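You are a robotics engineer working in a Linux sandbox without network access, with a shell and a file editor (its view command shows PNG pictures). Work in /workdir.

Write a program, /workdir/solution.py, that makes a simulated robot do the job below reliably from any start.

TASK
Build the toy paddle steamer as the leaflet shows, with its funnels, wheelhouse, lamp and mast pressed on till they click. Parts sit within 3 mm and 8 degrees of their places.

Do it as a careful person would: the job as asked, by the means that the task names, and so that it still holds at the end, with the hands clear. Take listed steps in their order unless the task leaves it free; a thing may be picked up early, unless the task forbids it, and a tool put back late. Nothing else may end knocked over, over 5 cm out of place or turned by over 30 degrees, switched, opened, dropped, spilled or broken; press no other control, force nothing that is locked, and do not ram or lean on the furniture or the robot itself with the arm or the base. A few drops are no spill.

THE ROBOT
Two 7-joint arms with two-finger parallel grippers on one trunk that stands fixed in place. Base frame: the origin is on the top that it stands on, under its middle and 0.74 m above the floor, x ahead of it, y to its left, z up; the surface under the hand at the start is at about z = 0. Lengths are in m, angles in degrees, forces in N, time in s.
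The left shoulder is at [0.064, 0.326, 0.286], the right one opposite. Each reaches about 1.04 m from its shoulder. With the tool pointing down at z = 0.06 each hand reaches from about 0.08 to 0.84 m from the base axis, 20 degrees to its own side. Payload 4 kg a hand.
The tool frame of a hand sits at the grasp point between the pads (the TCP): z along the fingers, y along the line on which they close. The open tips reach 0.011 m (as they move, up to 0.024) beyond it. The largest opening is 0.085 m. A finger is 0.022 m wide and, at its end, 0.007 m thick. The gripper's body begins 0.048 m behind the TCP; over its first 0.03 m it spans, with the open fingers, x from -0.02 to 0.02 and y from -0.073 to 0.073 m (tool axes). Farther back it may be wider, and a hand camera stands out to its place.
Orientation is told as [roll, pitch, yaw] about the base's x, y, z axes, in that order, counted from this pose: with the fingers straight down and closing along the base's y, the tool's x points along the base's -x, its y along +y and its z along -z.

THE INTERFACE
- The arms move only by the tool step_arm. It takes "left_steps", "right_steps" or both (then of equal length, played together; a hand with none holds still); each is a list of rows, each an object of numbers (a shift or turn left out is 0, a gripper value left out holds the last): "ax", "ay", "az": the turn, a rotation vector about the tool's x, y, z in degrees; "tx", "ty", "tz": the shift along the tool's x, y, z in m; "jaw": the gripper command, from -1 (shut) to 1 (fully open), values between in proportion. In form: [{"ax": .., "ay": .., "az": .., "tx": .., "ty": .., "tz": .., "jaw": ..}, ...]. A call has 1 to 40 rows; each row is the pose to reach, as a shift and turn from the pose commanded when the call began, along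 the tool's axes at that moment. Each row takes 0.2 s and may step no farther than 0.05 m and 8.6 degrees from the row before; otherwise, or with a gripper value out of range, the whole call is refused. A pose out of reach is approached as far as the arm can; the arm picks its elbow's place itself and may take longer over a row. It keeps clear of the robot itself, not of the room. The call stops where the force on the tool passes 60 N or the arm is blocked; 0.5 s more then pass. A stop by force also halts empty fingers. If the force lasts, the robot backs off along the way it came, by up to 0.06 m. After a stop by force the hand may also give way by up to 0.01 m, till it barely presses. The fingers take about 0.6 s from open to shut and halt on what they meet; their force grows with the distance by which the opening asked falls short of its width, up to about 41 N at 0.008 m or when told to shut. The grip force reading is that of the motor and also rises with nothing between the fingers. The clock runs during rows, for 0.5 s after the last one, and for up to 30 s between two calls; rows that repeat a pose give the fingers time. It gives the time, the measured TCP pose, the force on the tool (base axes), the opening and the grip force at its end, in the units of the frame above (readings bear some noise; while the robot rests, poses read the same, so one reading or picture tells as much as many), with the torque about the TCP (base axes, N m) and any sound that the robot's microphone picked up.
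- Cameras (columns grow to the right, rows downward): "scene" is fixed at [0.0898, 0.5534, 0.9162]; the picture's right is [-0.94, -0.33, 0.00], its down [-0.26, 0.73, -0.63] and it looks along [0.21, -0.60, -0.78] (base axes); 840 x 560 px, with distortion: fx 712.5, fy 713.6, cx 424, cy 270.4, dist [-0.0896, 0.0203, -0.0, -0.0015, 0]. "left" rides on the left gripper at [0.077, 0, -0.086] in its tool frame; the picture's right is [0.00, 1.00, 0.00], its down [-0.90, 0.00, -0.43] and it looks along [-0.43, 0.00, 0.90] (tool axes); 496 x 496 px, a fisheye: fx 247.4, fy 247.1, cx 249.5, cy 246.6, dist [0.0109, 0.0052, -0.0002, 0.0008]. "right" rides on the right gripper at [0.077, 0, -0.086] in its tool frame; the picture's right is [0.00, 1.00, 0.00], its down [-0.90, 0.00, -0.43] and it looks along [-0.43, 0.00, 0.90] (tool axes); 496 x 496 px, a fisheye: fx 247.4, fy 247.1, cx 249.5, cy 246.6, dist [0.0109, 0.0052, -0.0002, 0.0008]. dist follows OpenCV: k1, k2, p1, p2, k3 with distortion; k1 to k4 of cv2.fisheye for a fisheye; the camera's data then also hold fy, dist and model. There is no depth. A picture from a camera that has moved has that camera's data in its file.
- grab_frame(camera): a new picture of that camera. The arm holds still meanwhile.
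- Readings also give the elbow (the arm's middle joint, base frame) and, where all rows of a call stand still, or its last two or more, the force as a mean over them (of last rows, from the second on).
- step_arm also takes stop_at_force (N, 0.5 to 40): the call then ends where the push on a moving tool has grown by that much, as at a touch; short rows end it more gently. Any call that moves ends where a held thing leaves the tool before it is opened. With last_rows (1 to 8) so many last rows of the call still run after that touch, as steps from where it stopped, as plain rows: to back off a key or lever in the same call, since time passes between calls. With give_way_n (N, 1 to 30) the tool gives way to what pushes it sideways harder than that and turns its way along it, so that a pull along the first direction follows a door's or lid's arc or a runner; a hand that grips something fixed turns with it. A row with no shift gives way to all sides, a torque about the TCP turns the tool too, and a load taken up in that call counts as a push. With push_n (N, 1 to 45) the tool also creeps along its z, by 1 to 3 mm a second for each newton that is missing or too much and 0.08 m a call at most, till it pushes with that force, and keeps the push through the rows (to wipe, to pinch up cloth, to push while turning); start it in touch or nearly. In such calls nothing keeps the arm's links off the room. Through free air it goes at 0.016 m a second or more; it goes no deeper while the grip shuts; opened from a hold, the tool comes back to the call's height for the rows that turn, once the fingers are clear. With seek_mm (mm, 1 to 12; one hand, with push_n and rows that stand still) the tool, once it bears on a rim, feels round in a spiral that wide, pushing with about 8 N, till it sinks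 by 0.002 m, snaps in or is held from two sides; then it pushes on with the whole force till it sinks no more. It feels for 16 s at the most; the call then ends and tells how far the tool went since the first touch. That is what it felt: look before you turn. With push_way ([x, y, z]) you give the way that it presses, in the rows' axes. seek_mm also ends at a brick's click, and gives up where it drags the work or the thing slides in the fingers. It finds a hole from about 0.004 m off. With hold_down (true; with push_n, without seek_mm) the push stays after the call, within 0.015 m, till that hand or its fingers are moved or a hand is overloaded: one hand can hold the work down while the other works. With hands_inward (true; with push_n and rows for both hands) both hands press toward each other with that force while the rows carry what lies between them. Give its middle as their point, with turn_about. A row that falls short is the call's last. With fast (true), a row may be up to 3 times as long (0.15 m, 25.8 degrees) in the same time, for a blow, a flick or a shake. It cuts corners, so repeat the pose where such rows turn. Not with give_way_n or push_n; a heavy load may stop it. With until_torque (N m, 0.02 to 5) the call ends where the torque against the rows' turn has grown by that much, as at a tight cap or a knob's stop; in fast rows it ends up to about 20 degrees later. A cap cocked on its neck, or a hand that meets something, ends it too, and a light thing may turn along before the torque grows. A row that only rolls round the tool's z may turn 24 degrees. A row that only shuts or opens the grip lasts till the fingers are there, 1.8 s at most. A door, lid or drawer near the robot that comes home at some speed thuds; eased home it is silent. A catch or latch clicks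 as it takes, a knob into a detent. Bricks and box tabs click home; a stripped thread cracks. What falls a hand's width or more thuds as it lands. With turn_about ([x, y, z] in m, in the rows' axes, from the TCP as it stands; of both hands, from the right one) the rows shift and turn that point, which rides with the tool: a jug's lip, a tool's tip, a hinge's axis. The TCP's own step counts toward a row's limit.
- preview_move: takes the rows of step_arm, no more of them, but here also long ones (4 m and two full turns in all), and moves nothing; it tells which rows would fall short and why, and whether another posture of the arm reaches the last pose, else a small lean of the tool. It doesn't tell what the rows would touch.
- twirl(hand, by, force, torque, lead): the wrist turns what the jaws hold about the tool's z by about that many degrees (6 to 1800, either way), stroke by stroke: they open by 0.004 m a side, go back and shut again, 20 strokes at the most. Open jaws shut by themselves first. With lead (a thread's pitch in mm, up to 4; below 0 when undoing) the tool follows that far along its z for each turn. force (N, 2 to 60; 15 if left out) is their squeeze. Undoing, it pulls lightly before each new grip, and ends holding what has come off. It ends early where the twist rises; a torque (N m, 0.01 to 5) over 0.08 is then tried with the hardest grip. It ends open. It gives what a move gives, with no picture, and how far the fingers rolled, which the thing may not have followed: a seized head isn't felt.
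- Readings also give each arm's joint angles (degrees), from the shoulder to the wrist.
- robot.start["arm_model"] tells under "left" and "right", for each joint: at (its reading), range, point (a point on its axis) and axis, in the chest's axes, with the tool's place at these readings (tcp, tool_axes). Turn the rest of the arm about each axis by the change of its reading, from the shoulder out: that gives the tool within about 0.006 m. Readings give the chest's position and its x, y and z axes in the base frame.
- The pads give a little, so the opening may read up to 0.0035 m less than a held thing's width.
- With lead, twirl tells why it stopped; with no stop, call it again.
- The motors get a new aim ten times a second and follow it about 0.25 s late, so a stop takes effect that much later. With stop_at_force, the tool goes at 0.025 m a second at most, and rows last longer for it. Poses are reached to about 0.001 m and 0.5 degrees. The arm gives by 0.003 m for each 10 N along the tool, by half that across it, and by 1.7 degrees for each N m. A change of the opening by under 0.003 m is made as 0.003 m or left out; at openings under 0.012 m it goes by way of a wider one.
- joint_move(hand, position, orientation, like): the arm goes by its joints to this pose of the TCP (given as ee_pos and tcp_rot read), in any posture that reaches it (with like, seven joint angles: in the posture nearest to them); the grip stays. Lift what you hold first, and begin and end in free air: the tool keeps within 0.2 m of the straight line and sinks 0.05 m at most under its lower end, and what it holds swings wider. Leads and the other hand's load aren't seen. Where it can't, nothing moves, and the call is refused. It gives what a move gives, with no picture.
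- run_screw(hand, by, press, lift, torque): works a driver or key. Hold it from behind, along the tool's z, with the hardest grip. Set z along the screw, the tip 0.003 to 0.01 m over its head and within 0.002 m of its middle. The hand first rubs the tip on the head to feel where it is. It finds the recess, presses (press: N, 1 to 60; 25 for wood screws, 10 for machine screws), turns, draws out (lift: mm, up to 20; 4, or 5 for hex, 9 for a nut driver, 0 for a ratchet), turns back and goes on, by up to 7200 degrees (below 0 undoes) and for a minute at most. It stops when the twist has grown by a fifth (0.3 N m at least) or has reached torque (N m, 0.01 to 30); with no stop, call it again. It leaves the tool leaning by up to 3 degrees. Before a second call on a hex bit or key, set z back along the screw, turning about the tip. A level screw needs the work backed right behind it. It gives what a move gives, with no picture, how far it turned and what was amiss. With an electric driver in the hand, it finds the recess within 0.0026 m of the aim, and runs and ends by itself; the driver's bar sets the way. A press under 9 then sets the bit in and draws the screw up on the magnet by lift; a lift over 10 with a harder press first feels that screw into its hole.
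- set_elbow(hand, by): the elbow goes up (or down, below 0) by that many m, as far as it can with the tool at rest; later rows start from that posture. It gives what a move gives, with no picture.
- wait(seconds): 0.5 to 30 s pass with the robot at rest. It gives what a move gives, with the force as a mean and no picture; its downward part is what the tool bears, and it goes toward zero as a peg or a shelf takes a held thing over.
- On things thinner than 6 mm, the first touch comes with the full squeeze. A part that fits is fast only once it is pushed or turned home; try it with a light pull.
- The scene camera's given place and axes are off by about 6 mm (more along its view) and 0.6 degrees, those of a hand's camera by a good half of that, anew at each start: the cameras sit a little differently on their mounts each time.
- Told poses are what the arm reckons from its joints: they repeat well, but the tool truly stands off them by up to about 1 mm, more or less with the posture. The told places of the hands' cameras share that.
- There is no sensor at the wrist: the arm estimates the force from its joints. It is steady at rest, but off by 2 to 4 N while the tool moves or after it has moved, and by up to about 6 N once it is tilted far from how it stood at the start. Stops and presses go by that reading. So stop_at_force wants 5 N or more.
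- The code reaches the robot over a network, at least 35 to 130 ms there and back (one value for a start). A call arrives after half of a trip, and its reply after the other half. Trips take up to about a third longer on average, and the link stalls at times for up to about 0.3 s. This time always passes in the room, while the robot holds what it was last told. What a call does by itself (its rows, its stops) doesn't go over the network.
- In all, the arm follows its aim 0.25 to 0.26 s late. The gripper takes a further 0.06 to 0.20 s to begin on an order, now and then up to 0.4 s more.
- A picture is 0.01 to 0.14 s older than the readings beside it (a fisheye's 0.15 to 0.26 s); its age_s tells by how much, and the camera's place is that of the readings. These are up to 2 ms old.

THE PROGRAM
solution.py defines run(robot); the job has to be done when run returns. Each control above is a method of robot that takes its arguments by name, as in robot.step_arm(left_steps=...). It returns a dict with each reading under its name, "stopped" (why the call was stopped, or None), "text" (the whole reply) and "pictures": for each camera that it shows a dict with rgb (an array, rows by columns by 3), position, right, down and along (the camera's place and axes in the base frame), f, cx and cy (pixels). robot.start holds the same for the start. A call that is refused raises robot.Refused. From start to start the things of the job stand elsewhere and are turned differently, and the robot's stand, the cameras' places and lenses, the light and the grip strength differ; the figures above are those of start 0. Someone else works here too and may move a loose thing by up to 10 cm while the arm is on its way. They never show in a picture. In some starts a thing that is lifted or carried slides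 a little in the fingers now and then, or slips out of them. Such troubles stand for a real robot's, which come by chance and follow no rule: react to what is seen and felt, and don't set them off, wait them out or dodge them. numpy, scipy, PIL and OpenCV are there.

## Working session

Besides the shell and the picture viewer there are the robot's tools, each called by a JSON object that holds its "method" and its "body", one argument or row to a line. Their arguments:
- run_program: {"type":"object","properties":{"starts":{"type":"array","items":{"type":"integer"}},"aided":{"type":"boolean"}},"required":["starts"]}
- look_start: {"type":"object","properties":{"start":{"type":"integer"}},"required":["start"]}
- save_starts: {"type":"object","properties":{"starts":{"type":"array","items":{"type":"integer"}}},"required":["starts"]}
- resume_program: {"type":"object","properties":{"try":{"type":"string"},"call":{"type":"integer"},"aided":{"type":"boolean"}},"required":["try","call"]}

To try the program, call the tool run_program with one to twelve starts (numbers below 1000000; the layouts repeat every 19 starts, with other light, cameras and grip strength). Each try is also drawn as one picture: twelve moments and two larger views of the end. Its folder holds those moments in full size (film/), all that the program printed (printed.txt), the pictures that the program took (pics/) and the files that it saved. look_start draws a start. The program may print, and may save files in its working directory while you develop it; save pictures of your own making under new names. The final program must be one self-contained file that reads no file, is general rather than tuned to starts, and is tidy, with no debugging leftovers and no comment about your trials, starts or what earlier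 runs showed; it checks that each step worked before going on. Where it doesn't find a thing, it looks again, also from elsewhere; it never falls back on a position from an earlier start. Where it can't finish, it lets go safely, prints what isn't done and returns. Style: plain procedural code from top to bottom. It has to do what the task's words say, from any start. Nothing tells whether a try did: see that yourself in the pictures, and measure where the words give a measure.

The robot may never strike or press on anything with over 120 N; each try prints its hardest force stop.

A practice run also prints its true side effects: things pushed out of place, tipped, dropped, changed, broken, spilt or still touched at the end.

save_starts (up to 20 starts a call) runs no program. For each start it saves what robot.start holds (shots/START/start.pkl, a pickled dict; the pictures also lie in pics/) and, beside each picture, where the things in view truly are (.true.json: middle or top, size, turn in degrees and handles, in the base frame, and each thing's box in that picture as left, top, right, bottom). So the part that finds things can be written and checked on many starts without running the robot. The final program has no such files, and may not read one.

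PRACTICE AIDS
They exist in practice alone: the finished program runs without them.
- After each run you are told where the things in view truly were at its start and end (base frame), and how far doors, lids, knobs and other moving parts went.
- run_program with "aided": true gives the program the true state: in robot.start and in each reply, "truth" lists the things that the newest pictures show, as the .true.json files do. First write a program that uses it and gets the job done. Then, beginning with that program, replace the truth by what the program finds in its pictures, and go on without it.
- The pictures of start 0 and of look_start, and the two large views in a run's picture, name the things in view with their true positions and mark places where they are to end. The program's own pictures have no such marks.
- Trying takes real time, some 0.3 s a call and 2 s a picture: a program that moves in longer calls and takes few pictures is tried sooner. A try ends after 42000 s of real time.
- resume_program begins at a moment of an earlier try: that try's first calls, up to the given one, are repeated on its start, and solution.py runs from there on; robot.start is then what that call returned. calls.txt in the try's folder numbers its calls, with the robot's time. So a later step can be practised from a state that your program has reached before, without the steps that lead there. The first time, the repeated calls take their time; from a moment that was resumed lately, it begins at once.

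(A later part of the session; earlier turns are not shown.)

```bash
cd /workdir && cat src/60_finding* src/70_planning*
```

```text
# ---------------------------------------------------------------- finding things

# Hue, its tolerance, and the ranges of saturation and of brightness (the grey board is 1).
PAINTS = {"red": (2, 8, 0.33, 2, 0.4, 9), "orange": (21, 6, 0.45, 2, 0.6, 9), "brown": (22, 8, 0.3, 2, 0, 1.2),
          "tan": (36, 3, 0.4, 0.7, 0.6, 9), "yellow": (47, 5, 0.55, 2, 0.5, 9), "green": (125, 35, 0.25, 2, 0.2, 9),
          "blue": (220, 12, 0.33, 2, 0.4, 9), "grey": (0, 180, 0, 0.08, 0.7, 1.3),
          "pale": (0, 180, 0, 0.3, 0.55, 9), "dark": (0, 180, 0, 0.35, 0, 0.9)}
ROUGHLY = {"white": "pale", "glazed": "pale", "black": "dark"}
TABLE_BRIGHTNESS = 1.7
WORKSPACE = np.array([[0.0, -0.5], [0.72, 0.5]])


def within(values, low, high, softness):
    return np.clip(np.minimum(values - low, high - values) / softness + 1, 0, 1)


def paint_map(cell, view, paint):
    """How much each pixel looks like a paint, from 0 to 1. Black and white go by what lies behind them."""
    hue, tint, bright = cv2.split(cv2.cvtColor(view["rgb"] / cell["greys"][view["hand"]], cv2.COLOR_RGB2HSV))
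    if paint == "glazed":
        return np.maximum(likeness(cell, view, "white"), cv2.dilate(likeness(cell, view, "blue"), None))
    if paint in PAINTS:
        middle, tolerance, *ranges = PAINTS[paint]
        return (within(wrap(hue - middle), -tolerance, tolerance, 3) * within(tint, *ranges[:2], 0.1)
                * within(bright, *ranges[2:], 0.2))
    pixels = project(view, camera_of(cell, view), apply(cell["board"]["pose"], shape_of("board")["points"]))
    on_board = cv2.fillConvexPoly(np.zeros_like(bright), cv2.convexHull(pixels.round().astype(np.int32)), 1)
    ratio = 100 * bright / cv2.blur(TABLE_BRIGHTNESS - (TABLE_BRIGHTNESS - 1) * cv2.erode(on_board, None), (3, 3))
    plain = np.where((tint < 0.25) & (ratio > 50), ratio, 100).clip(60, 140).astype(np.uint8)
    near, wide = cv2.medianBlur(plain, 61), cv2.medianBlur(plain, 241).astype(np.float32)
    if paint == "black":
        return within(tint * bright, 0, 0.12, 0.08) * within(ratio / near, 0, 0.6, 0.25) * within(tint, 0, 0.3, 0.15)
    contrast = ratio / np.minimum(near, 1.15 * wide)
    return np.where(on_board > 0, within(tint, 0, 0.15, 0.05) * within(contrast, 1.2, 9, 0.12),
                    within(tint, 0, 0.07 + 0.05 * within(contrast, 0, 0.8, 0.1), 0.04) * within(bright, 1, 9, 0.2))


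def likeness(cell, view, paint):
    if paint not in view["maps"]:
        view["maps"][paint] = paint_map(cell, view, paint)
    return view["maps"][paint]


def the(cell, kind):
    return next((thing for thing in cell["things"] if thing["kind"] == kind), None)


def floor_under(cell, points, margin=0.0):
    """The height of the board or the table under each point."""
    if not cell["board"]:
        return np.zeros(points.shape[:-1])
    inside = abs(apply(inverse(cell["board"]["pose"]), points)[..., :2]) < np.multiply(BOARD[:2], MM) + margin
    return BOARD[2] * MM * (inside[..., 0] & inside[..., 1])


def settle(cell, kind, pose, level=0.0):
    """Where a part comes to rest from a pose, tipping over the board's edge if it has to."""
    shape = shape_of(kind)
    body = np.vstack([shape["corners"], shape["skin"][::1 + len(shape["skin"]) // 400]])
    centre = apply(pose, shape["skin"].mean(0))
    tips = np.radians([size * turn(Z, a)[:3, 0] for size in (12, 5, 1.5) for a in range(0, 360, 30)] + [0 * Z])
    turns = Rotation.from_rotvec(-tips).as_matrix()
    for _ in range(12):
        points = (apply(pose, body) - centre) @ turns + centre
        lifts = (np.maximum(floor_under(cell, points), level) - points[..., 2]).max(1)
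        best = np.argmin(lifts + 0.5 * MM * length(tips))
        pose, centre = nudge(np.r_[lifts[best] * Z, tips[best]], centre) @ pose, centre + lifts[best] * Z
        if not tips[best].any():
            break
    return pose


@lru_cache(maxsize=None)
def attitudes(kind):
    """The ways a part can lie: the attitude, the yaw after which it repeats, and how unusual it is."""
    period = 1 if kind in ROUND else 180 if kind in TWO_ENDED else 360
    ways = [(np.eye(4), period, 0)]
    if kind in ("upper deck", "funnel", "lifeboat"):
        ways.append((turn(X, 180), period, 0.08))
    if kind in ("funnel", "wheelhouse", "lamp", "barrel", "mast", "funnel top"):
        ways.append((turn(Y, -90), 180 if kind in REVERSIBLE else 360, 0.08 * (kind in ("funnel top", "mast"))))
    if kind in ("saloon", "wheelhouse", "lifeboat", "flag"):
        ways.append((turn(X, 90), 360, 0.08))
    return ways


def grid_step(kind):
    return max(2.5 * MM, shape_of(kind)["radius"] / 20)


@lru_cache(maxsize=None)
def templates(kind):
    """For each attitude: the heights that show, its handicap, and a pose and a footprint for each yaw."""
    shape, step, found = shape_of(kind), grid_step(kind), []
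    half = int(shape["radius"] / step) + 4
    for attitude, period, handicap in attitudes(kind):
        skin = apply(attitude, shape["skin"])
        size = np.ptp(skin, axis=0)
        heights = [np.average(skin[:, 2] - skin[:, 2].min(), weights=apply(attitude, shape["normals"])[:, 2].clip(0))]
        if size[2] > 1.2 * size.min():
            heights = size[2] * np.array([0.2, 0.5, 0.8])
        poses = [turn(Z, yaw) @ attitude @ shift(-shape["middle"])
                 for yaw in np.arange(0, period, round(80 * step / shape["radius"]))]
        footprints = []
        for pose in poses:
            inside = np.zeros((2 * half + 1, 2 * half + 1), np.float32)
            for piece in shape["solids"]:
                if piece["paint"] == shape["paint"]:
                    corners = apply(pose, piece["corners"])[:, 1::-1] / step
                    corners -= 0.4 * unit(corners - corners.mean(0))
                    cv2.fillConvexPoly(inside, cv2.convexHull(((corners + half) * 16).astype(np.int32)), 1, 8, 4)
            rim = cv2.dilate(inside, np.ones((7, 7))) - cv2.dilate(inside, np.ones((3, 3)))
            footprints.append(inside / inside.sum() - 0.7 * rim / rim.sum())
        found.append((heights, handicap, poses, footprints))
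    return found


def guesses(cell, views, kind, area, level):
    """The poses in an area at which a part's footprint matches its paint best, each with a handicap."""
    xs, ys = (np.arange(low, high, grid_step(kind)) for low, high in area.T)
    ground = np.stack(np.meshgrid(xs, ys, [0.0], indexing="ij"), -1)[:, :, 0]
    ground[..., 2] = np.maximum(floor_under(cell, ground), level)
    coarse, sights = ground[1::3, 1::3] + 12 * MM * Z, []
    for view in views:
        camera = camera_of(cell, view)
        seen = in_sight(view, camera, coarse.reshape(-1, 3), cell["things"]).reshape(coarse.shape[:2])
        weight = cv2.resize(seen * (0.3 / length(coarse - camera[:3, 3])) ** 2, (len(ys), len(xs)))
        sights.append((view, camera, weight, likeness(cell, view, shape_of(kind)["paint"])))
    total = sum(weight for _, _, weight, _ in sights) + 0.3
    found, near = [], max(4, int(0.6 * shape_of(kind)["radius"] / grid_step(kind)))
    for heights, handicap, poses, footprints in templates(kind):
        plan = sum(weight * sample(image, project(view, camera, ground + height * Z))
                   for view, camera, weight, image in sights for height in heights) / total / len(heights)
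        scores = np.array([cv2.filter2D(plan.astype(np.float32), -1, footprint, borderType=cv2.BORDER_CONSTANT)
                           for footprint in footprints])
        best = scores.max()
        for _ in range(2 if handicap else 5):
            if scores.max() < max(0.08, 0.45 * best):
                break
            _, i, j = np.unravel_index(scores.argmax(), scores.shape)
            patch = np.s_[max(i - near, 0):i + near + 1, max(j - near, 0):j + near + 1]
            local, here = scores[(slice(None), *patch)].reshape(len(scores), -1), []
            for k in np.argsort(-local.max(1)):
                if local[k].max() > 0.65 * local.max() and all(gap(poses[k], other)[1] > 25 for other, _ in here):
                    spot = ground[patch].reshape(-1, 3)[local[k].argmax()]
                    here.append((shift(spot) @ poses[k], handicap + 0.2 * (0.5 - local[k].max())))
            found += here[:20 if local.max() > 0.8 * best else 6]
            scores[(slice(None), *patch)] = 0
    return found


def evidence(cell, views, thing, paint):
    """How well a thing's edges show, how much of a paint lies in and round it, and how much of it is in sight."""
    shape, blockers = shape_of(thing["kind"]), [thing] + [t for t in cell["things"] if t is not thing]
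    sums, exposed = np.array([0, 0, 0, 8.0]), 0
    for view in views:
        camera = view["camera"]
        eye = apply(inverse(thing["pose"]), camera[:3, 3])
        chosen = facing_edges(shape, eye)
        facing = np.sum(shape["normals"] * unit(eye - shape["skin"]), 1) * (shape["skin paints"] == shape["paint"])
        faces = np.flatnonzero(facing > 0.25)[::1 + len(facing) // 500]
        spots = apply(thing["pose"], np.vstack([shape["points"][chosen], shape["skin"][faces]]))
        edges_seen, faces_seen = np.split(in_sight(view, camera, spots, blockers), [len(chosen)])
        if edges_seen.sum() < 4 or not faces_seen.any():
            continue
        exposed = max(exposed, faces_seen.mean())
        points, pixels, normals, sizes = draw_edges(view, camera, shape, thing["pose"], chosen[edges_seen])
        inner = behind_thing(thing, 2 * points - camera[:3, 3], camera[:3, 3], -0.3 * MM)
        miss, clear = find_edges(view, pixels, normals, 2)
        image, outline = likeness(cell, view, paint), sizes * ~inner
        inside = np.average(sample(image, project(view, camera, spots[len(chosen):][faces_seen])),
                            weights=facing[faces][faces_seen])
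        sums += [sizes @ (clear * np.exp(-(miss / 0.9) ** 2) - 0.3 * inner), outline.sum() * inside,
                 outline @ sample(image, pixels + 2.5 * normals), outline.sum()]
    return *sums[:3] / sums[3], exposed


def presence(cell, views, thing):
    """How well the pictures bear out a thing where it is expected: about 0 for not at all, 1 for entirely."""
    paint = shape_of(thing["kind"])["paint"]
    edges, inside, _, exposed = evidence(cell, views, thing, ROUGHLY.get(paint, paint))
    return edges * min(inside / 0.3, exposed / 0.15, 1)


def resemblance(cell, views, thing):
    """Like presence, but stricter about paint, since it has to tell a part from all else on the table."""
    edges, inside, outside, exposed = evidence(cell, views, thing, shape_of(thing["kind"])["paint"])
    return (0.7 * edges + 0.5 * (min(inside, 0.75) - outside)) * min(inside / 0.35, exposed / 0.3, 1)


def lean_of(thing):
    """By how many degrees a part is off lying flat."""
    upward = abs(thing["pose"][2, :3])
    if thing["kind"] in ROUND + ("axle",):
        along = upward[1 if thing["kind"] == "axle" else 2]
        upward = [along, np.sqrt(abs(1 - along ** 2))]
    return np.degrees(np.arccos(min(max(upward), 1)))


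def resting_freedom(cell, thing, slack):
    """A part that lies flat can only slide and spin; one that is propped on something can tip too."""
    corners = apply(thing["pose"], shape_of(thing["kind"])["corners"])
    flat = lean_of(thing) < 1.6 and abs(floor_under(cell, centre_of(thing)) - corners[:, 2].min()) < MM
    pivot = shift(centre_of(thing))
    return freedom([thing], pivot, (slack, slack, 0.02 if flat else 2), (0.01, 0.01, 12) if flat else (8, 8, 12))


def best_views(cell, views, thing, count=3):
    shape = shape_of(thing["kind"])
    points = apply(thing["pose"], shape["skin"][::len(shape["skin"]) // 20])
    others = [other for other in cell["things"] if other is not thing]
    cameras = [camera_of(cell, view) for view in views]
    worth = np.array([np.mean(in_sight(view, camera, points, others) / length(points - camera[:3, 3]))
                      for view, camera in zip(views, cameras)])
    return [views[i] for i in np.argsort(-worth)[:count] if worth[i] > 0.4 * worth.max()]


def try_pose(cell, views, kind, pose):
    """Fit a part from a pose at which it may rest, and score the outcome."""
    thing = {"kind": kind, "pose": pose}
    thing["views"] = best_views(cell, views, thing)
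    reaches = (10, 6, 4) if shape_of(kind)["radius"] > 0.05 else (5, 3)
    fit(cell, thing["views"], [resting_freedom(cell, thing, 4)], reaches)
    fit(cell, thing["views"], [resting_freedom(cell, thing, 2)], (2.5, 2))
    thing["score"] = resemblance(cell, thing["views"], thing)
    return thing


def search(cell, views, kind, area=WORKSPACE, level=0.0):
    """The likeliest place of a part that is not among the known things, with its score."""
    cell = dict(cell, things=[{"halo": MM, **thing} for thing in cell["things"]])
    tried = [(try_pose(cell, views, kind, settle(cell, kind, guess, level)), guess, handicap)
             for guess, handicap in guesses(cell, views, kind, area, level)]
    tried.sort(key=lambda entry: entry[2] - entry[0]["score"])
    for thing, guess, handicap in tried[:4]:
        for k in range(6 if thing["score"] > 0.6 * tried[0][0]["score"] else 0):
            twist = np.r_[3.5 * MM * turn(Z, 60 * k)[:3, 0], 0.2 * (k % 3 - 1) * Z]
            pose = settle(cell, kind, nudge(twist, apply(guess, shape_of(kind)["middle"])) @ guess, level)
            tried.append((try_pose(cell, views, kind, pose), guess, handicap))
    found = [dict(thing, score=thing["score"] - handicap - 0.003 * lean_of(thing)) for thing, _, handicap in tried]
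    return max(found, key=lambda thing: thing["score"], default={"score": 0})


def balance_colours(cell, views):
    """Take each camera's grey from the dull middle tones under it, which are mostly the board's."""
    for hand in HANDS:
        colours = np.vstack([view["rgb"][80:290:3, 80:420:3].reshape(-1, 3) for view in views if view["hand"] == hand])
        grey = np.median(colours[colours.min(1) > 0.65 * colours.max(1)], 0)
        for _ in range(3):
            ratios = colours / grey
            grey = np.median(colours[(ratios.min(1) > 0.9 * ratios.max(1)) & (abs(ratios[:, 1] - 1) < 0.35)], 0)
        cell["greys"][hand] = grey


def find_board(cell, views):
    guess = settle(dict(cell, board=None), "board", guesses(cell, views, "board", WORKSPACE, 0.0)[0][0])
    guess = guess @ turn(Z, 180 * (guess[0, 0] < 0))
    tries = [{"kind": "board", "pose": shift(x, y, 0) @ guess} for x in (-0.015, 0, 0.015) for y in (-0.01, 0.01)]
    for board in tries:
        fit(cell, views, [freedom([board], board["pose"], (15, 15, 0), (0, 0, 4))], (12, 7, 4, 2))
    return max(tries, key=lambda board: board["matched"])


def find_leaflet(cell, views):
    """The leaflet is the stretch of paper white that leans back behind the board's far side."""
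    foot = cell["board"]["pose"] @ shift((BOARD[0] + 35) * MM, 0, 0)
    ys, shares = np.meshgrid(np.arange(-0.5, 0.5, 2 * MM), np.linspace(0.03, 0.4, 25))
    face = apply(foot, np.stack([0.142 * shares, ys, 0.27 * shares], -1))
    votes = 0
    for view in views:
        camera = camera_of(cell, view)
        seen = in_sight(view, camera, face.reshape(-1, 3), cell["things"]).reshape(ys.shape)
        votes += (seen * (sample(likeness(cell, view, "white"), project(view, camera, face)) - 0.4)).sum(0)
    leaflet = {"kind": "leaflet", "pose": foot @ shift(0, ys[0, np.convolve(votes, np.ones(209), "same").argmax()], 0)}
    fit(cell, views, [freedom([leaflet], leaflet["pose"], (3, 3, 0), (0, 0, 0.3))], (4, 3, 2))
    return dict(leaflet, halo=5 * MM)


# ---------------------------------------------------------------- room to move

MAP_CORNER, MAP_STEP, MAP_SIZE = np.array([-0.2, -0.7]), 4 * MM, (280, 350)


def cloud_of(things):
    clouds = [np.zeros((0, 3))]
    for thing in things:
        shape = shape_of(thing["kind"])
        clouds.append(apply(thing["pose"], shape["cloud"]))
        if "halo" in thing:
            clouds.append(apply(thing["pose"], shape["skin"] + 2 * thing["halo"] * shape["normals"]))
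    return np.vstack(clouds)


def map_cells(points):
    return tuple(((points[:, :2] - MAP_CORNER) / MAP_STEP).astype(int).clip(0, np.subtract(MAP_SIZE, 1)).T)


def height_map(things, margin):
    """How high anything rises within a margin of each spot."""
    heights, cloud = np.full(MAP_SIZE, BOARD[2] * MM, np.float32), cloud_of(things)
    np.maximum.at(heights, map_cells(cloud), cloud[:, 2])
    return cv2.dilate(heights, cv2.getStructuringElement(cv2.MORPH_ELLIPSE, (2 * round(margin / MAP_STEP) + 1,) * 2))


def clearance(pose, opening, offsets, cloud, enough=12 * MM):
    """The gap between a hand and a cloud of points, for each offset of the hand along its own axes."""
    points, gaps = apply(inverse(pose), cloud), np.full(len(offsets), enough)
    lows, highs = hand_boxes(opening)
    below, above = offsets.min(0) - enough, offsets.max(0) + enough
    points = points[((points > lows.min(0) + below) & (points < highs.max(0) + above)).all(1)]
    for low, high in zip(lows, highs):
        near = points[((points > low + below) & (points < high + above)).all(1)]
        if len(near):
            near = near[::1 + len(near) // 600] - offsets[:, None]
            gaps = np.minimum(gaps, length(np.maximum(low - near, near - high).clip(0)).min(1))
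    return gaps


def arm_points(hand, pose, elbow=None):
    """Points along the middle of an arm, from its finger tips to its shoulder, and its camera."""
    _, usual_elbow, wrist = posture(hand, pose)
    joints = [pose[:3, 3], wrist, usual_elbow if elbow is None else elbow, shoulder_of(hand)]
    return np.vstack([np.linspace(a, b, 10) for a, b in zip(joints, joints[1:])] + [apply(pose, 0.06 * X - 0.1 * Z)])


def apart(points, others):
    return length(points[:, None] - others).min()


def strain(hand, pose):
    """How awkward a tool pose is for an arm. It is infinite where the arm cannot take the pose."""
    tilt = angle(pose[:3, 2], -Z)
    if tilt > 84:
        return np.inf
    joints, elbow, wrist = posture(hand, pose)
    off_pole = length(np.linspace(shoulder_of(hand), wrist, 20)[:, :2]).min()
    spare = np.array([150 - abs(joints[0]), 143 - joints[3], joints[3] - 22, 115 - abs(joints[4]),
                      joints[5] - 14, 114 - joints[5], 160 - abs(joints[6]), 150 * (off_pole - 0.055)])
    if spare.min() < 0:
        return np.inf
    return (np.sum((1 - spare / 15).clip(0) ** 2) + 0.5 * (tilt / 45) ** 2 + 0.2 * (joints[6] / 160) ** 2
            + 4 * length(pose[:2, 3] - shoulder_of(hand)[:2]) ** 3)


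# ---------------------------------------------------------------- choosing grasps

def holds(kind):
    """Where two pads can hold a part: middle, yaw of the closing line, width, half length and half height."""
    round_holds = {"funnel": (18, 23.6, 18), "funnel top": (6, 25.4, 6), "roof": (4.5, 39.4, 4.5),
                   "orange ring": (4.5, 27.4, 1.5), "white ring": (4.5, 27.4, 1.5), "barrel": (10, 20.4, 2.5),
                   "lamp": (6.8, 15.8, 6.8), "mast": (41, 10, 17), "flag": (10, 13.6, 10)}
    if kind in round_holds:
        z, width, half = round_holds[kind]
        return [((0, 0, z), yaw, width, 0, half) for yaw in ((0, 18, -18, 180, 162, 198) if kind == "flag" else (0,))]
    return [(middle, yaw + about, *sizes) for about in (0, 180) for middle, yaw, *sizes in {
        "axle": [((0, 51, 13), 0, 18, 11, 11)],
        "main deck": [((x, 0, DECK / 2), 0, 58, 11, DECK / 2) for x in (-55, 10, 46, 56)],
        "saloon": [((x, 0, SALOON / 2), 0, 46, 11, SALOON / 2) for x in (0, 20, 40)],
        "upper deck": [((x, 0, UPPER / 2), 0, 54, 11, UPPER / 2) for x in (-50, -25, 0, 25, 50)],
        "wheelhouse": [((0, 0, 13), 0, 34, 11, 13), ((0, 0, 13), 90, 30, 13, 13)],
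        "lifeboat": [((0, 0, 6.5), 0, 49.6, 1.3, 6.5), ((0, 0, 6.5), 90, 22, 11, 6.5)]}[kind]]


@lru_cache(maxsize=None)
def grasps(kind):
    """Tool poses in a part's frame. Each has offsets across its pads, and what a poor hold costs at each."""
    shape, found = shape_of(kind), []
    for middle, yaw, width, half_length, half_height in holds(kind):
        patch = np.array([(x * half_length, 0, z * half_height)
                          for x in np.linspace(-0.8, 0.8, 5) for z in np.linspace(-0.95, 0.95, 20)])
        depths = np.arange(2 - half_height / 2, half_height + 5, max(0.5, half_height / 9))
        offsets = np.array([(x, 0, depth) for x in np.arange(-15, 15.1, 1.5) for depth in depths])
        for tilt in np.arange(0, 1 if kind == "axle" else 360, 7.5):
            x, _, z = (apply(inverse(turn(Y, tilt) @ DOWN), patch) - offsets[:, None]).transpose(2, 0, 1)
            touch = (-z / 3).clip(0, 1) * ((11 - abs(x)) / 2).clip(0, 1) * (z > -24)
            held = 2 * half_height * touch.mean(1) + 1e-9
            costs = (6 / held + 0.03 * abs(np.sum(touch * x, 1)) / (touch.sum(1) + 1e-9)
                     + 0.05 * (-z.min(1) - 16).clip(0) + 0.015 * abs(middle[0]))
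            pose = (shift(np.multiply(middle, MM)) @ turn(Z, yaw) @ turn(Y, tilt) @ DOWN
                    @ shift(0, 0, -tip_reach(width * MM)))
            sound = costs < costs.min() + 2
            found.append({"pose": pose, "width": width * MM, "offsets": offsets[sound] * MM, "costs": costs[sound]})
    least = min(grasp["costs"].min() for grasp in found)
    return [dict(grasp, costs=grasp["costs"] - least) for grasp in found]


def site_of(cell, thing, poses):
    """What surrounds a part at these poses: the level that it rests on, and all else as a cloud of points."""
    shape = shape_of(thing["kind"])
    centre, level = apply(poses[0], shape["middle"]), apply(poses[0], shape["corners"])[:, 2].min()
    cloud = cloud_of([other for other in cell["things"] + [cell["board"]] if other is not thing])
    aside, radius = length((cloud - centre)[:, :2]), shape["radius"] + 30 * MM
    return {"poses": poses, "centre": centre, "level": level, "radius": radius,
            "cloud": cloud[(aside < 0.35) & ((aside > radius) | (cloud[:, 2] > level + MM))]}


def crowding(cell, site, pose, width, offsets, play):
    """What it costs to have the fingers here, opened by some play on each side, for each offset of the hand."""
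    corners = apply(pose, hand_points(width, 1.0)[None] + offsets[:, None])
    near = length((corners - site["centre"])[..., :2]) < site["radius"]
    under = (corners[..., 2] - np.maximum(floor_under(cell, corners, 2 * MM), site["level"] * near)).min(1) / MM
    costs, free = np.full(len(offsets), np.inf), under > 0.7
    if free.any():
        around = clearance(pose, width + 2 * play, offsets[free], site["cloud"]) / MM
        costs[free] = np.where(around > 0.5, 0.6 / under[free] ** 2 + 2 / (around + 1e-9) - 1 / 6, np.inf)
    return costs


def best_ends(cell, site, grasp, ranked, plays, budget):
    """For each offset of a grasp, the cheapest of the ranked tool poses at a site: its cost, pose and play."""
    costs, choices = np.full(len(grasp["offsets"]), np.inf), {}
    for awkward, pose in ranked:
        if awkward > budget:
            break
        for play in plays:
            here = (awkward + crowding(cell, site, pose, grasp["width"], grasp["offsets"], play)
                    + 100 * (plays[0] - play))
            choices.update({i: (pose, play) for i in np.flatnonzero(here < costs)})
            costs = np.minimum(costs, here)
    return costs, choices


def plan_move(cell, thing, goals, budget=14.0):
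    """The best way to take a part and set it at one of the goal poses, or None."""
    kind = thing["kind"]
    sites = site_of(cell, thing, [thing["pose"] @ same for same in symmetries(kind)]), site_of(cell, thing, goals)
    options, best = [], None
    for hand in HANDS:
        for grasp in grasps(kind):
            picks, places = ([(strain(hand, pose @ grasp["pose"]), pose @ grasp["pose"]) for pose in site["poses"]]
                             for site in sites)
            picks = [(cost + reluctance(cell, hand, pose), pose) for cost, pose in picks if cost < budget]
            ends = [sorted(ranked, key=lambda entry: entry[0]) for ranked in (picks, places)]
            if picks:
                options.append((grasp["costs"].min() + ends[0][0][0] + ends[1][0][0], hand, grasp, ends))
    for least, hand, grasp, ends in sorted(options, key=lambda option: option[0]):
        if least > budget:
            break
        (pick_costs, picks), (place_costs, places) = (
            best_ends(cell, site, grasp, ranked, plays, ranked[0][0] + budget - least)
            for site, ranked, plays in zip(sites, ends, ((6 * MM, RELEASE), (RELEASE,))))
        costs = grasp["costs"] + pick_costs + place_costs
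        costs[clearance(grasp["pose"], grasp["width"] + 4 * MM, grasp["offsets"], shape_of(kind)["cloud"], MM) < MM] = np.inf
        i = costs.argmin()
        if costs[i] < budget:
            budget, offset = 0.85 * costs[i] - 0.05, shift(grasp["offsets"][i])
            best = {"cost": costs[i], "hand": hand, "width": grasp["width"], "play": picks[i][1],
                    "pick": picks[i][0] @ offset, "place": places[i][0] @ offset}
    return best


def reluctance(cell, hand, pose):
    """Rather stay with the way that a hand is already poised than change it, and shun what has failed."""
    distance, turned = gap(pose_of(cell, hand), pose)
    failures = [gap(pose, failed) for which, failed in cell["failures"] if which == hand]
    return ((0.5 if distance > 0.12 else min(turned / 60, 0.5))
            + sum(2 * max(0, 1 - degrees / 50) for metres, degrees in failures if metres < 0.04))
```

```bash
cd /workdir && cat src/80_moving* src/90_building*
```

```text
# ---------------------------------------------------------------- moving and looking

def tool_at(hand, x, y, z, yaw, tilt=0):
    """A tool pose given for the left hand, and mirrored for the right one."""
    return shift(x, y * SIDE[hand], z) @ turn(Z, yaw * SIDE[hand]) @ turn(Y, -tilt) @ DOWN


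def width_of(cell, hand):
    return cell["reading"][hand + "_gripper_width"]


def held_by(cell, hand):
    return [thing for thing in cell["things"] if thing.get("hand") == hand]


def note(cell, reading):
    """Keep the robot's reply. What a hand holds has moved along with it."""
    for hand in HANDS:
        for thing in held_by(cell, hand):
            thing["pose"] = tool_pose(reading, hand) @ inverse(pose_of(cell, hand)) @ thing["pose"]
    cell["reading"] = reading
    cell["clicked"] |= any(sound in str(reading.get("heard")) for sound in ("snap", "click"))


def move(cell, hand, corners, step=45 * MM, opening=None, **options):
    """Take the tool through poses along straight lines. True if it got to the last one unhindered."""
    poses = []
    for a, b in zip([cell["aims"][hand]] + corners, corners):
        count = int(np.max(np.divide(gap(a, b), (step, 8)))) + 1
        poses += [blend(a, b, (i + 1) / count) for i in range(count)]
    jaw = {} if opening is None else {"jaw": float(np.clip(2 * opening / OPEN - 1, -1, 1))}
    rows = []
    for pose in inverse(cell["aims"][hand]) @ poses[:40]:
        numbers = np.r_[pose[:3, 3], np.degrees(rotation_between(np.eye(4), pose))].tolist()
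        rows.append(dict(zip(("tx", "ty", "tz", "ax", "ay", "az"), numbers), **jaw))
    note(cell, cell["robot"].step_arm(**{hand + "_steps": rows}, **options))
    distance, turned = gap(pose_of(cell, hand), poses[len(rows) - 1])
    arrived = not cell["reading"]["stopped"] and distance < 4 * MM and turned < 2
    cell["aims"][hand] = blend(poses[len(rows) - 1], pose_of(cell, hand), 0.3 if arrived else 1)
    return arrived and (len(poses) <= 40 or move(cell, hand, poses[40:], step, opening, **options))


def set_fingers(cell, hand, opening):
    move(cell, hand, [cell["aims"][hand]], opening=opening)


def rise(cell, hand, height, **options):
    return move(cell, hand, [shift(height * Z) @ pose_of(cell, hand)], **options)


def route(cell, hand, goal):
    """Poses that swing a hand round its shoulder to a goal, as low as the things in its way allow."""
    here, held = pose_of(cell, hand), held_by(cell, hand)
    start = polar_of(hand, here, cell["reading"][hand + "_joint angles"][6])
    end = polar_of(hand, goal, posture(hand, goal)[0][6])
    count = int(max(gap(here, goal)[0] / 0.03, (length(end[3:] - start[3:]) + abs(end[0] - start[0]) / 2) / 7)) + 2
    poses = [from_polar(hand, polar) for polar in np.linspace(start, end, count)]
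    body = np.vstack([hand_points(round(width_of(cell, hand), 3), 12 * MM), apply(inverse(here), cloud_of(held))])
    heights = height_map([thing for thing in cell["things"]
                          if not among(thing, held) and thing["kind"] not in ("arm base", "trunk")], 16 * MM)
    needed = []
    for pose in poses:
        points = apply(pose, body)
        needed.append(pose[2, 3] + max(0, np.max(heights[map_cells(points)] + 12 * MM - points[:, 2])))
    needed = np.max([needed, needed[1:] + [0], [0] + needed[:-1]], 0)
    arch = np.minimum(np.maximum.accumulate(needed), np.maximum.accumulate(needed[::-1])[::-1])
    return [shift((height - pose[2, 3]) * Z) @ pose for height, pose in zip(arch, poses)]


def arm_of(cell, hand):
    return arm_points(hand, pose_of(cell, hand), np.array(cell["reading"][hand + "_elbow"]))


def straighten(cell, hand, pose):
    """Go by the joints to a pose in free air, in the plain elbow-up posture."""
    orientation = Rotation.from_matrix((pose @ DOWN)[:3, :3]).as_euler("xyz", degrees=True)
    try:
        note(cell, cell["robot"].joint_move(hand=hand, position=pose[:3, 3].tolist(), orientation=orientation.tolist(),
                                            like=posture(hand, pose)[0].tolist()))
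    except cell["robot"].Refused:
        return False
    cell["aims"][hand] = pose_of(cell, hand)
    return True


def raise_elbow(cell, hand):
    """The elbow drifts aside as the arm moves. Bring it back over the line from shoulder to wrist."""
    way = posture(hand, pose_of(cell, hand))[1] - cell["reading"][hand + "_elbow"]
    if way[2] > 15 * MM:
        note(cell, cell["robot"].set_elbow(hand=hand, by=float(way[2])))


def park(cell, hand):
    spin = np.clip(-SIDE[hand] * cell["reading"][hand + "_joint angles"][6], -120, 120)
    return move(cell, hand, route(cell, hand, from_polar(hand, (24 * SIDE[hand], 0.35, 0.24, 0, 0, spin))))


def travel(cell, hand, goal, opening=None):
    """Take a hand over everything to a goal, with the other arm out of its way. True if it arrived."""
    raise_elbow(cell, hand)
    poses = route(cell, hand, goal)
    if min(apart(arm_points(hand, pose), arm_of(cell, OTHER[hand])) for pose in poses + [goal]) < 0.15:
        park(cell, OTHER[hand])
    return move(cell, hand, poses + [poses[-1], goal], opening=opening)


def look(cell, hand):
    note(cell, cell["robot"].wait(seconds=0.5))
    picture = cell["robot"].grab_frame(camera=hand)["pictures"][hand]
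    return view_of(picture, hand, cell["reading"])


def vantage_points(cell, hand, points):
    """Poses from which a free hand can look at some points, each with how good its view is."""
    middle, other_arm = points.mean(0), arm_of(cell, OTHER[hand])
    heights, body = height_map(cell["things"], 20 * MM), hand_points(OPEN, 20 * MM)
    poses = [pose_of(cell, hand)]
    for bearing, distance, slope, tilt, roll in product(range(0, 360, 30), (0.17, 0.23, 0.3), (30, 50), (30, 55),
                                                        range(0, 360, 90)):
        poses.append(shift(middle) @ turn(Z, bearing) @ shift(turn(Y, slope)[:3, 0] * -distance) @ turn(Y, -tilt)
                     @ DOWN @ turn(Z, roll) @ shift(-cell["lenses"][hand][1][:3, 3]))
    found = []
    for pose in poses:
        awkward = strain(hand, pose)
        if awkward > 2.2 or apart(arm_points(hand, pose), other_arm) < 0.155:
            continue
        filled = apply(pose, body)
        if np.min(filled[:, 2] - heights[map_cells(filled)]) > 25 * MM:
            view, mount = cell["lenses"][hand]
            hands = {hand: (pose, OPEN), OTHER[hand]: (pose_of(cell, OTHER[hand]), width_of(cell, OTHER[hand]))}
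            seen = in_sight(dict(view, hands=hands), pose @ mount, points, cell["things"]).mean()
            worth = seen / max(length((pose @ mount)[:3, 3] - middle), 0.17) * (1 - 0.1 * awkward)
            way = abs(posture(hand, pose)[0] - cell["reading"][hand + "_joint angles"]).max()
            found.append((worth * (1.2 if pose is poses[0] else 1 - way / 600), pose))
    return found


def look_across(cell, hand, points, eyes):
    """Look at points with a free hand, from another side than they were seen from by these eyes."""
    middle, lens = points.mean(0), cell["lenses"][hand][1][:3, 3]

    def merit(vantage):
        sight = unit(apply(vantage[1], lens) - middle)
        return vantage[0] * min([length(np.cross(sight, unit(eye - middle))) for eye in eyes] + [0.8])

    vantages = vantage_points(cell, hand, points)
    if vantages:
        pose = max(vantages, key=merit)[1]
        if gap(pose, pose_of(cell, hand))[0] > MM or width_of(cell, hand) < OPEN - 5 * MM:
            move(cell, hand, route(cell, hand, pose) + [pose], opening=OPEN)
    return look(cell, hand)


# ---------------------------------------------------------------- keeping track of the parts

SURVEY = ((0.54, 0.34, 0.26, 30, 0), (0.36, 0.3, 0.22, 30, 0), (0.25, 0.22, 0.2, 0, -15))
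OVER_BOARD = ((0.33, 0.05, 0.19, 0, 0), (0.32, 0.08, 0.19, 90, 10), (0.33, 0.05, 0.19, 180, 0))
SMALL_PARTS = ("upper deck", "axle", "funnel", "funnel", "lifeboat", "orange ring", "wheelhouse", "white ring", "roof",
               "lamp", "flag", "barrel", "funnel top", "funnel top", "mast")


def convincing(thing):
    return thing["score"] > (0.4 if thing.get("kind") in ("axle", "mast", "main deck", "saloon", "hull") else 0.55)


def survey(cell):
    """Look over the table, calibrate the cameras on the three big parts, and find everything else."""
    views = []
    for hand in HANDS:
        first = tool_at(hand, *SURVEY[0])
        if abs(posture(hand, first)[0] - cell["reading"][hand + "_joint angles"]).max() > 45:
            straighten(cell, hand, first)
    for hand in HANDS:
        for stop in SURVEY + OVER_BOARD:
            travel(cell, hand, tool_at(hand, *stop), OPEN)
            views.append(look(cell, hand))
        cell["lenses"][hand] = views[-1], inverse(pose_of(cell, hand)) @ views[-1]["told"]
    central = views[3:6] + views[9:]
    balance_colours(cell, views[1:6] + views[7:])
    cell["board"] = find_board(cell, views)
    big = [search(cell, central, "hull")]
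    cell["slack"] = 0.45
    fit(cell, views, [resting_freedom(cell, big[0], 5)], (16, 12, 8, 5, 3, 2), calibrate=True)
    cell["things"] += big
    for kind in ("main deck", "saloon"):
        big.append(search(cell, central, kind))
        cell["things"].append(big[-1])
    fit(cell, views, [resting_freedom(cell, thing, 5) for thing in big], calibrate=True)
    cell["board"] = find_board(cell, views)
    for view in views:
        view["maps"].clear()
    cell["things"].append(find_leaflet(cell, views))
    for kind in SMALL_PARTS:
        thing = search(cell, views, kind)
        if convincing(thing):
            cell["things"].append(thing)
    big[0]["built"] = True


def without(cell, thing):
    return dict(cell, things=[other for other in cell["things"] if other is not thing])


def around(point, radius):
    return np.array([point[:2] - radius, point[:2] + radius])


def nearest_twin(kind, pose, like):
    """Of the poses in which a part looks as it does in this one, that which is turned least from another."""
    pose = min((pose @ same for same in symmetries(kind)), key=lambda twin: gap(twin, like)[1])
    if kind in ROUND + ("axle",):
        axis = Y if kind == "axle" else Z
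        pose = pose @ turn(axis, np.degrees(rotation_between(pose, like) @ pose[:3, :3] @ axis))
    return pose


def look_closely(cell, thing, view):
    """Correct a loose part's pose from a close picture. False if the part is not there or anywhere near."""
    kind, rest, radius = thing["kind"], without(cell, thing), shape_of(thing["kind"])["radius"]
    found = try_pose(rest, [view], kind, thing["pose"])
    if presence(rest, found["views"], found) > 0.4:
        views = [view] + thing["views"][:3]
        found = try_pose(rest, views, kind, found["pose"])
        other = search(rest, views, kind, around(centre_of(thing), radius + 20 * MM))
        found = other if other["score"] > found["score"] else found
        fit(rest, [view], [freedom([found], shift(centre_of(found)), (2, 2, 0), (0, 0, 2))], (3, 2))
    else:
        found = search(rest, [view], kind, around(centre_of(thing), radius + 0.13))
        if not convincing(found):
            return False
    thing.update(found)
    return True


# ---------------------------------------------------------------- taking a part

def holding(cell, thing):
    return "hand" in thing and abs(width_of(cell, thing["hand"]) + MM - thing["width"]) < 4 * MM


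def take(cell, thing, goals):
    """Pick a part up in a way that suits one of the goal poses. True if it is in a hand."""
    plan = plan_move(cell, thing, goals)
    for _ in range(4):
        if not plan:
            return False
        hand, opening = plan["hand"], plan["width"] + 2 * plan["play"]
        height = cloud_of([thing])[:, 2].max() - plan["pick"][2, 3] + 45 * MM
        if not travel(cell, hand, shift(height * Z) @ plan["pick"], opening):
            cell["failures"].append((hand, plan["pick"]))
        elif not look_closely(cell, thing, look(cell, hand)):
            return False
        before, plan = plan, plan_move(cell, thing, goals)
        if plan and plan["hand"] == hand and np.all(np.less(gap(plan["pick"], before["pick"]), (10 * MM, 20))):
            break
    else:
        return False
    move(cell, hand, [shift((height - 10 * MM) * Z) @ plan["pick"]] * 2, opening=plan["width"] + 2 * plan["play"])
    if move(cell, hand, [plan["pick"]], 5 * MM, stop_at_force=8):
        set_fingers(cell, hand, plan["width"] - 10 * MM)
        thing.update(hand=hand, width=plan["width"])
        if holding(cell, thing) and rise(cell, hand, 25 * MM, step=10 * MM) and holding(cell, thing):
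            return True
        del thing["hand"]
    cell["failures"].append((hand, plan["pick"]))
    set_fingers(cell, hand, opening)
    rise(cell, hand, height)
    return False


# ---------------------------------------------------------------- putting a part on the boat

# The leaflet's steps: the part, the step whose part carries it (0 is the hull), its place on that part (x and z),
# how far it goes down over its peg (all in mm), and whether it clicks.
STACK = HULL_TOP + DECK + SALOON + UPPER
STEPS = (("hull", None, 0, 0, 0, False),
         ("axle", 0, 0, 32.3, 10, False),
         ("main deck", 0, 0, HULL_TOP, 60, False),
         ("saloon", 0, 0, HULL_TOP + DECK, 50, False),
         ("upper deck", 0, 0, STACK - UPPER, 24, False),
         ("funnel", 0, -POST, STACK, 16, True),
         ("funnel", 0, POST, STACK, 16, True),
         ("funnel top", 5, 0, 36, 9, False),
         ("funnel top", 6, 0, 36, 9, False),
         ("wheelhouse", 4, 56, UPPER, 7, True),
         ("roof", 9, 0, 26, 18, False),
         ("lifeboat", 4, -56, UPPER, 9, False),
         ("lamp", 9, 0, 35, 9, True),
         ("orange ring", 2, -92, DECK, 22, False),
         ("white ring", 2, -92, DECK + 9, 13, False),
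         ("barrel", 2, 98, DECK, 10, False),
         ("mast", 2, 131, DECK, 12, True),
         ("flag", 16, 0, 58, 24, False))


def place_of(cell, step):
    _, carrier, x, z, _, _ = STEPS[step]
    pose = cell["boat"][carrier]["pose"] @ shift(x * MM, 0, z * MM)
    if STEPS[carrier][0] in ROUND:
        pose[:3, :3] = cell["boat"][0]["pose"][:3, :3]
    return pose


def goals_of(cell, step):
    return [place_of(cell, step) @ same for same in symmetries(STEPS[step][0])]


def boat_freedoms(cell):
    """The whole boat may have slid on the board, and each part has a little play on its peg."""
    boat = cell["boat"]
    for step, thing in enumerate(boat[2:], 2):
        thing["pose"][:3, 3] = place_of(cell, step)[:3, 3]
    return [freedom(boat, boat[0]["pose"], (3, 3, 0), (0, 0, 1.5))] + [
        freedom([thing], thing["pose"], (0.3, 0.3, 0), (0, 0, 0.7)) for thing in boat[1:]]


def line_up(cell, thing, step):
    """Hold a part just over its peg, measure both in the same pictures, and give the tool pose that seats it."""
    hand, kind, depth = thing["hand"], thing["kind"], STEPS[step][4] * MM
    site = site_of(cell, thing, goals_of(cell, step))
    grip = inverse(thing["pose"]) @ pose_of(cell, hand)
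    seated = min((goal @ grip for goal in site["poses"]), key=lambda pose: strain(hand, pose)
                 + crowding(cell, site, pose, thing["width"], np.zeros((1, 3)), RELEASE).clip(0, 20)[0])
    if not travel(cell, hand, shift((depth + 8 * MM) * Z) @ seated):
        return None
    for _ in range(3):
        views = [look(cell, hand)]
        shape = shape_of(kind)
        points = np.vstack([apply(thing["pose"], shape["skin"][::len(shape["skin"]) // 40]),
                            apply(place_of(cell, step), circle(20, depth / MM, sides=12) * MM)])
        views.append(look_across(cell, OTHER[hand], points, [views[0]["told"][:3, 3]]))
        pads = pose_of(cell, hand) @ shift(0, 0, tip_reach(thing["width"]) - 5 * MM)
        fit(cell, views, boat_freedoms(cell) + [freedom([thing], pads, (3, 1, 3), (1, 4, 3))], (8, 5, 3, 2, 2))
        goal = nearest_twin(kind, place_of(cell, step), thing["pose"])
        seated = goal @ inverse(thing["pose"]) @ pose_of(cell, hand)
        off, turned = gap(shift((depth + 8 * MM) * Z) @ goal, thing["pose"])
        if off < 4 * MM and turned < 3:
            break
        move(cell, hand, [shift((depth + 8 * MM) * Z) @ seated])
    return seated


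def fit_part(cell, thing, step):
    hand, (_, _, _, _, depth, clicks) = thing["hand"], STEPS[step]
    seated = line_up(cell, thing, step)
    if seated is None:
        return False
    cell["clicked"] = False
    move(cell, hand, [shift((depth + above) * MM * Z) @ seated for above in (4, -4)], 2 * MM, stop_at_force=7)
    move(cell, hand, [shift(3 * MM * Z) @ seated, shift(MM * Z) @ seated, shift(-MM * Z) @ seated], 4 * MM, stop_at_force=7)
    if clicks:
        move(cell, hand, [pose_of(cell, hand)] * 6, push_n=30, push_way=(-pose_of(cell, hand)[2, :3]).tolist())
    del thing["hand"]
    set_fingers(cell, hand, thing["width"] + 2 * RELEASE)
    rise(cell, hand, 50 * MM, step=15 * MM)
    thing["pose"] = nearest_twin(thing["kind"], place_of(cell, step), thing["pose"])
    views = [look(cell, h) for h in HANDS]
    fit(cell, views, boat_freedoms(cell) + [freedom([thing], thing["pose"], 2, (1, 1, 3))])
    thing["score"] = resemblance(cell, views, thing)
    return True


def settle_in(cell, thing, step):
    place = nearest_twin(thing["kind"], place_of(cell, step), thing["pose"])
    thing["pose"] = nudge(np.r_[(thing["pose"] - place)[:2, 3], 0, rotation_between(place, thing["pose"]) * Z],
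                          place[:3, 3]) @ place
    thing["built"] = True
    cell["boat"].append(thing)


def new_cell(robot):
    fixtures = [{"kind": "arm base", "pose": shift(shoulder_of(hand) * [1, 1, 0]), "halo": 8 * MM} for hand in HANDS]
    return {"robot": robot, "reading": robot.start, "board": None, "boat": [], "failures": [], "clicked": False,
            "things": fixtures + [{"kind": "trunk", "pose": np.eye(4), "halo": 8 * MM}],
            "aims": {hand: tool_pose(robot.start, hand) for hand in HANDS},
            "greys": {}, "lenses": {}, "mounts": {hand: np.eye(4) for hand in HANDS}, "slack": 4}


def do_step(cell, step):
    kind = STEPS[step][0]
    loose = [thing for thing in cell["things"] if thing["kind"] == kind and "built" not in thing]
    thing = min(loose, key=lambda thing: gap(thing["pose"], place_of(cell, step))[0])
    if (take(cell, thing, goals_of(cell, step)) or take(cell, thing, goals_of(cell, step))) and fit_part(cell, thing, step):
        settle_in(cell, thing, step)
        return True


def run(robot):
    cell = new_cell(robot)
    survey(cell)
    cell["boat"] = cell["boat"] or [the(cell, "hull")]
    for step in range(len(cell["boat"]), len(STEPS)):
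        if not do_step(cell, step):
            print("Not done", step)
            return
```

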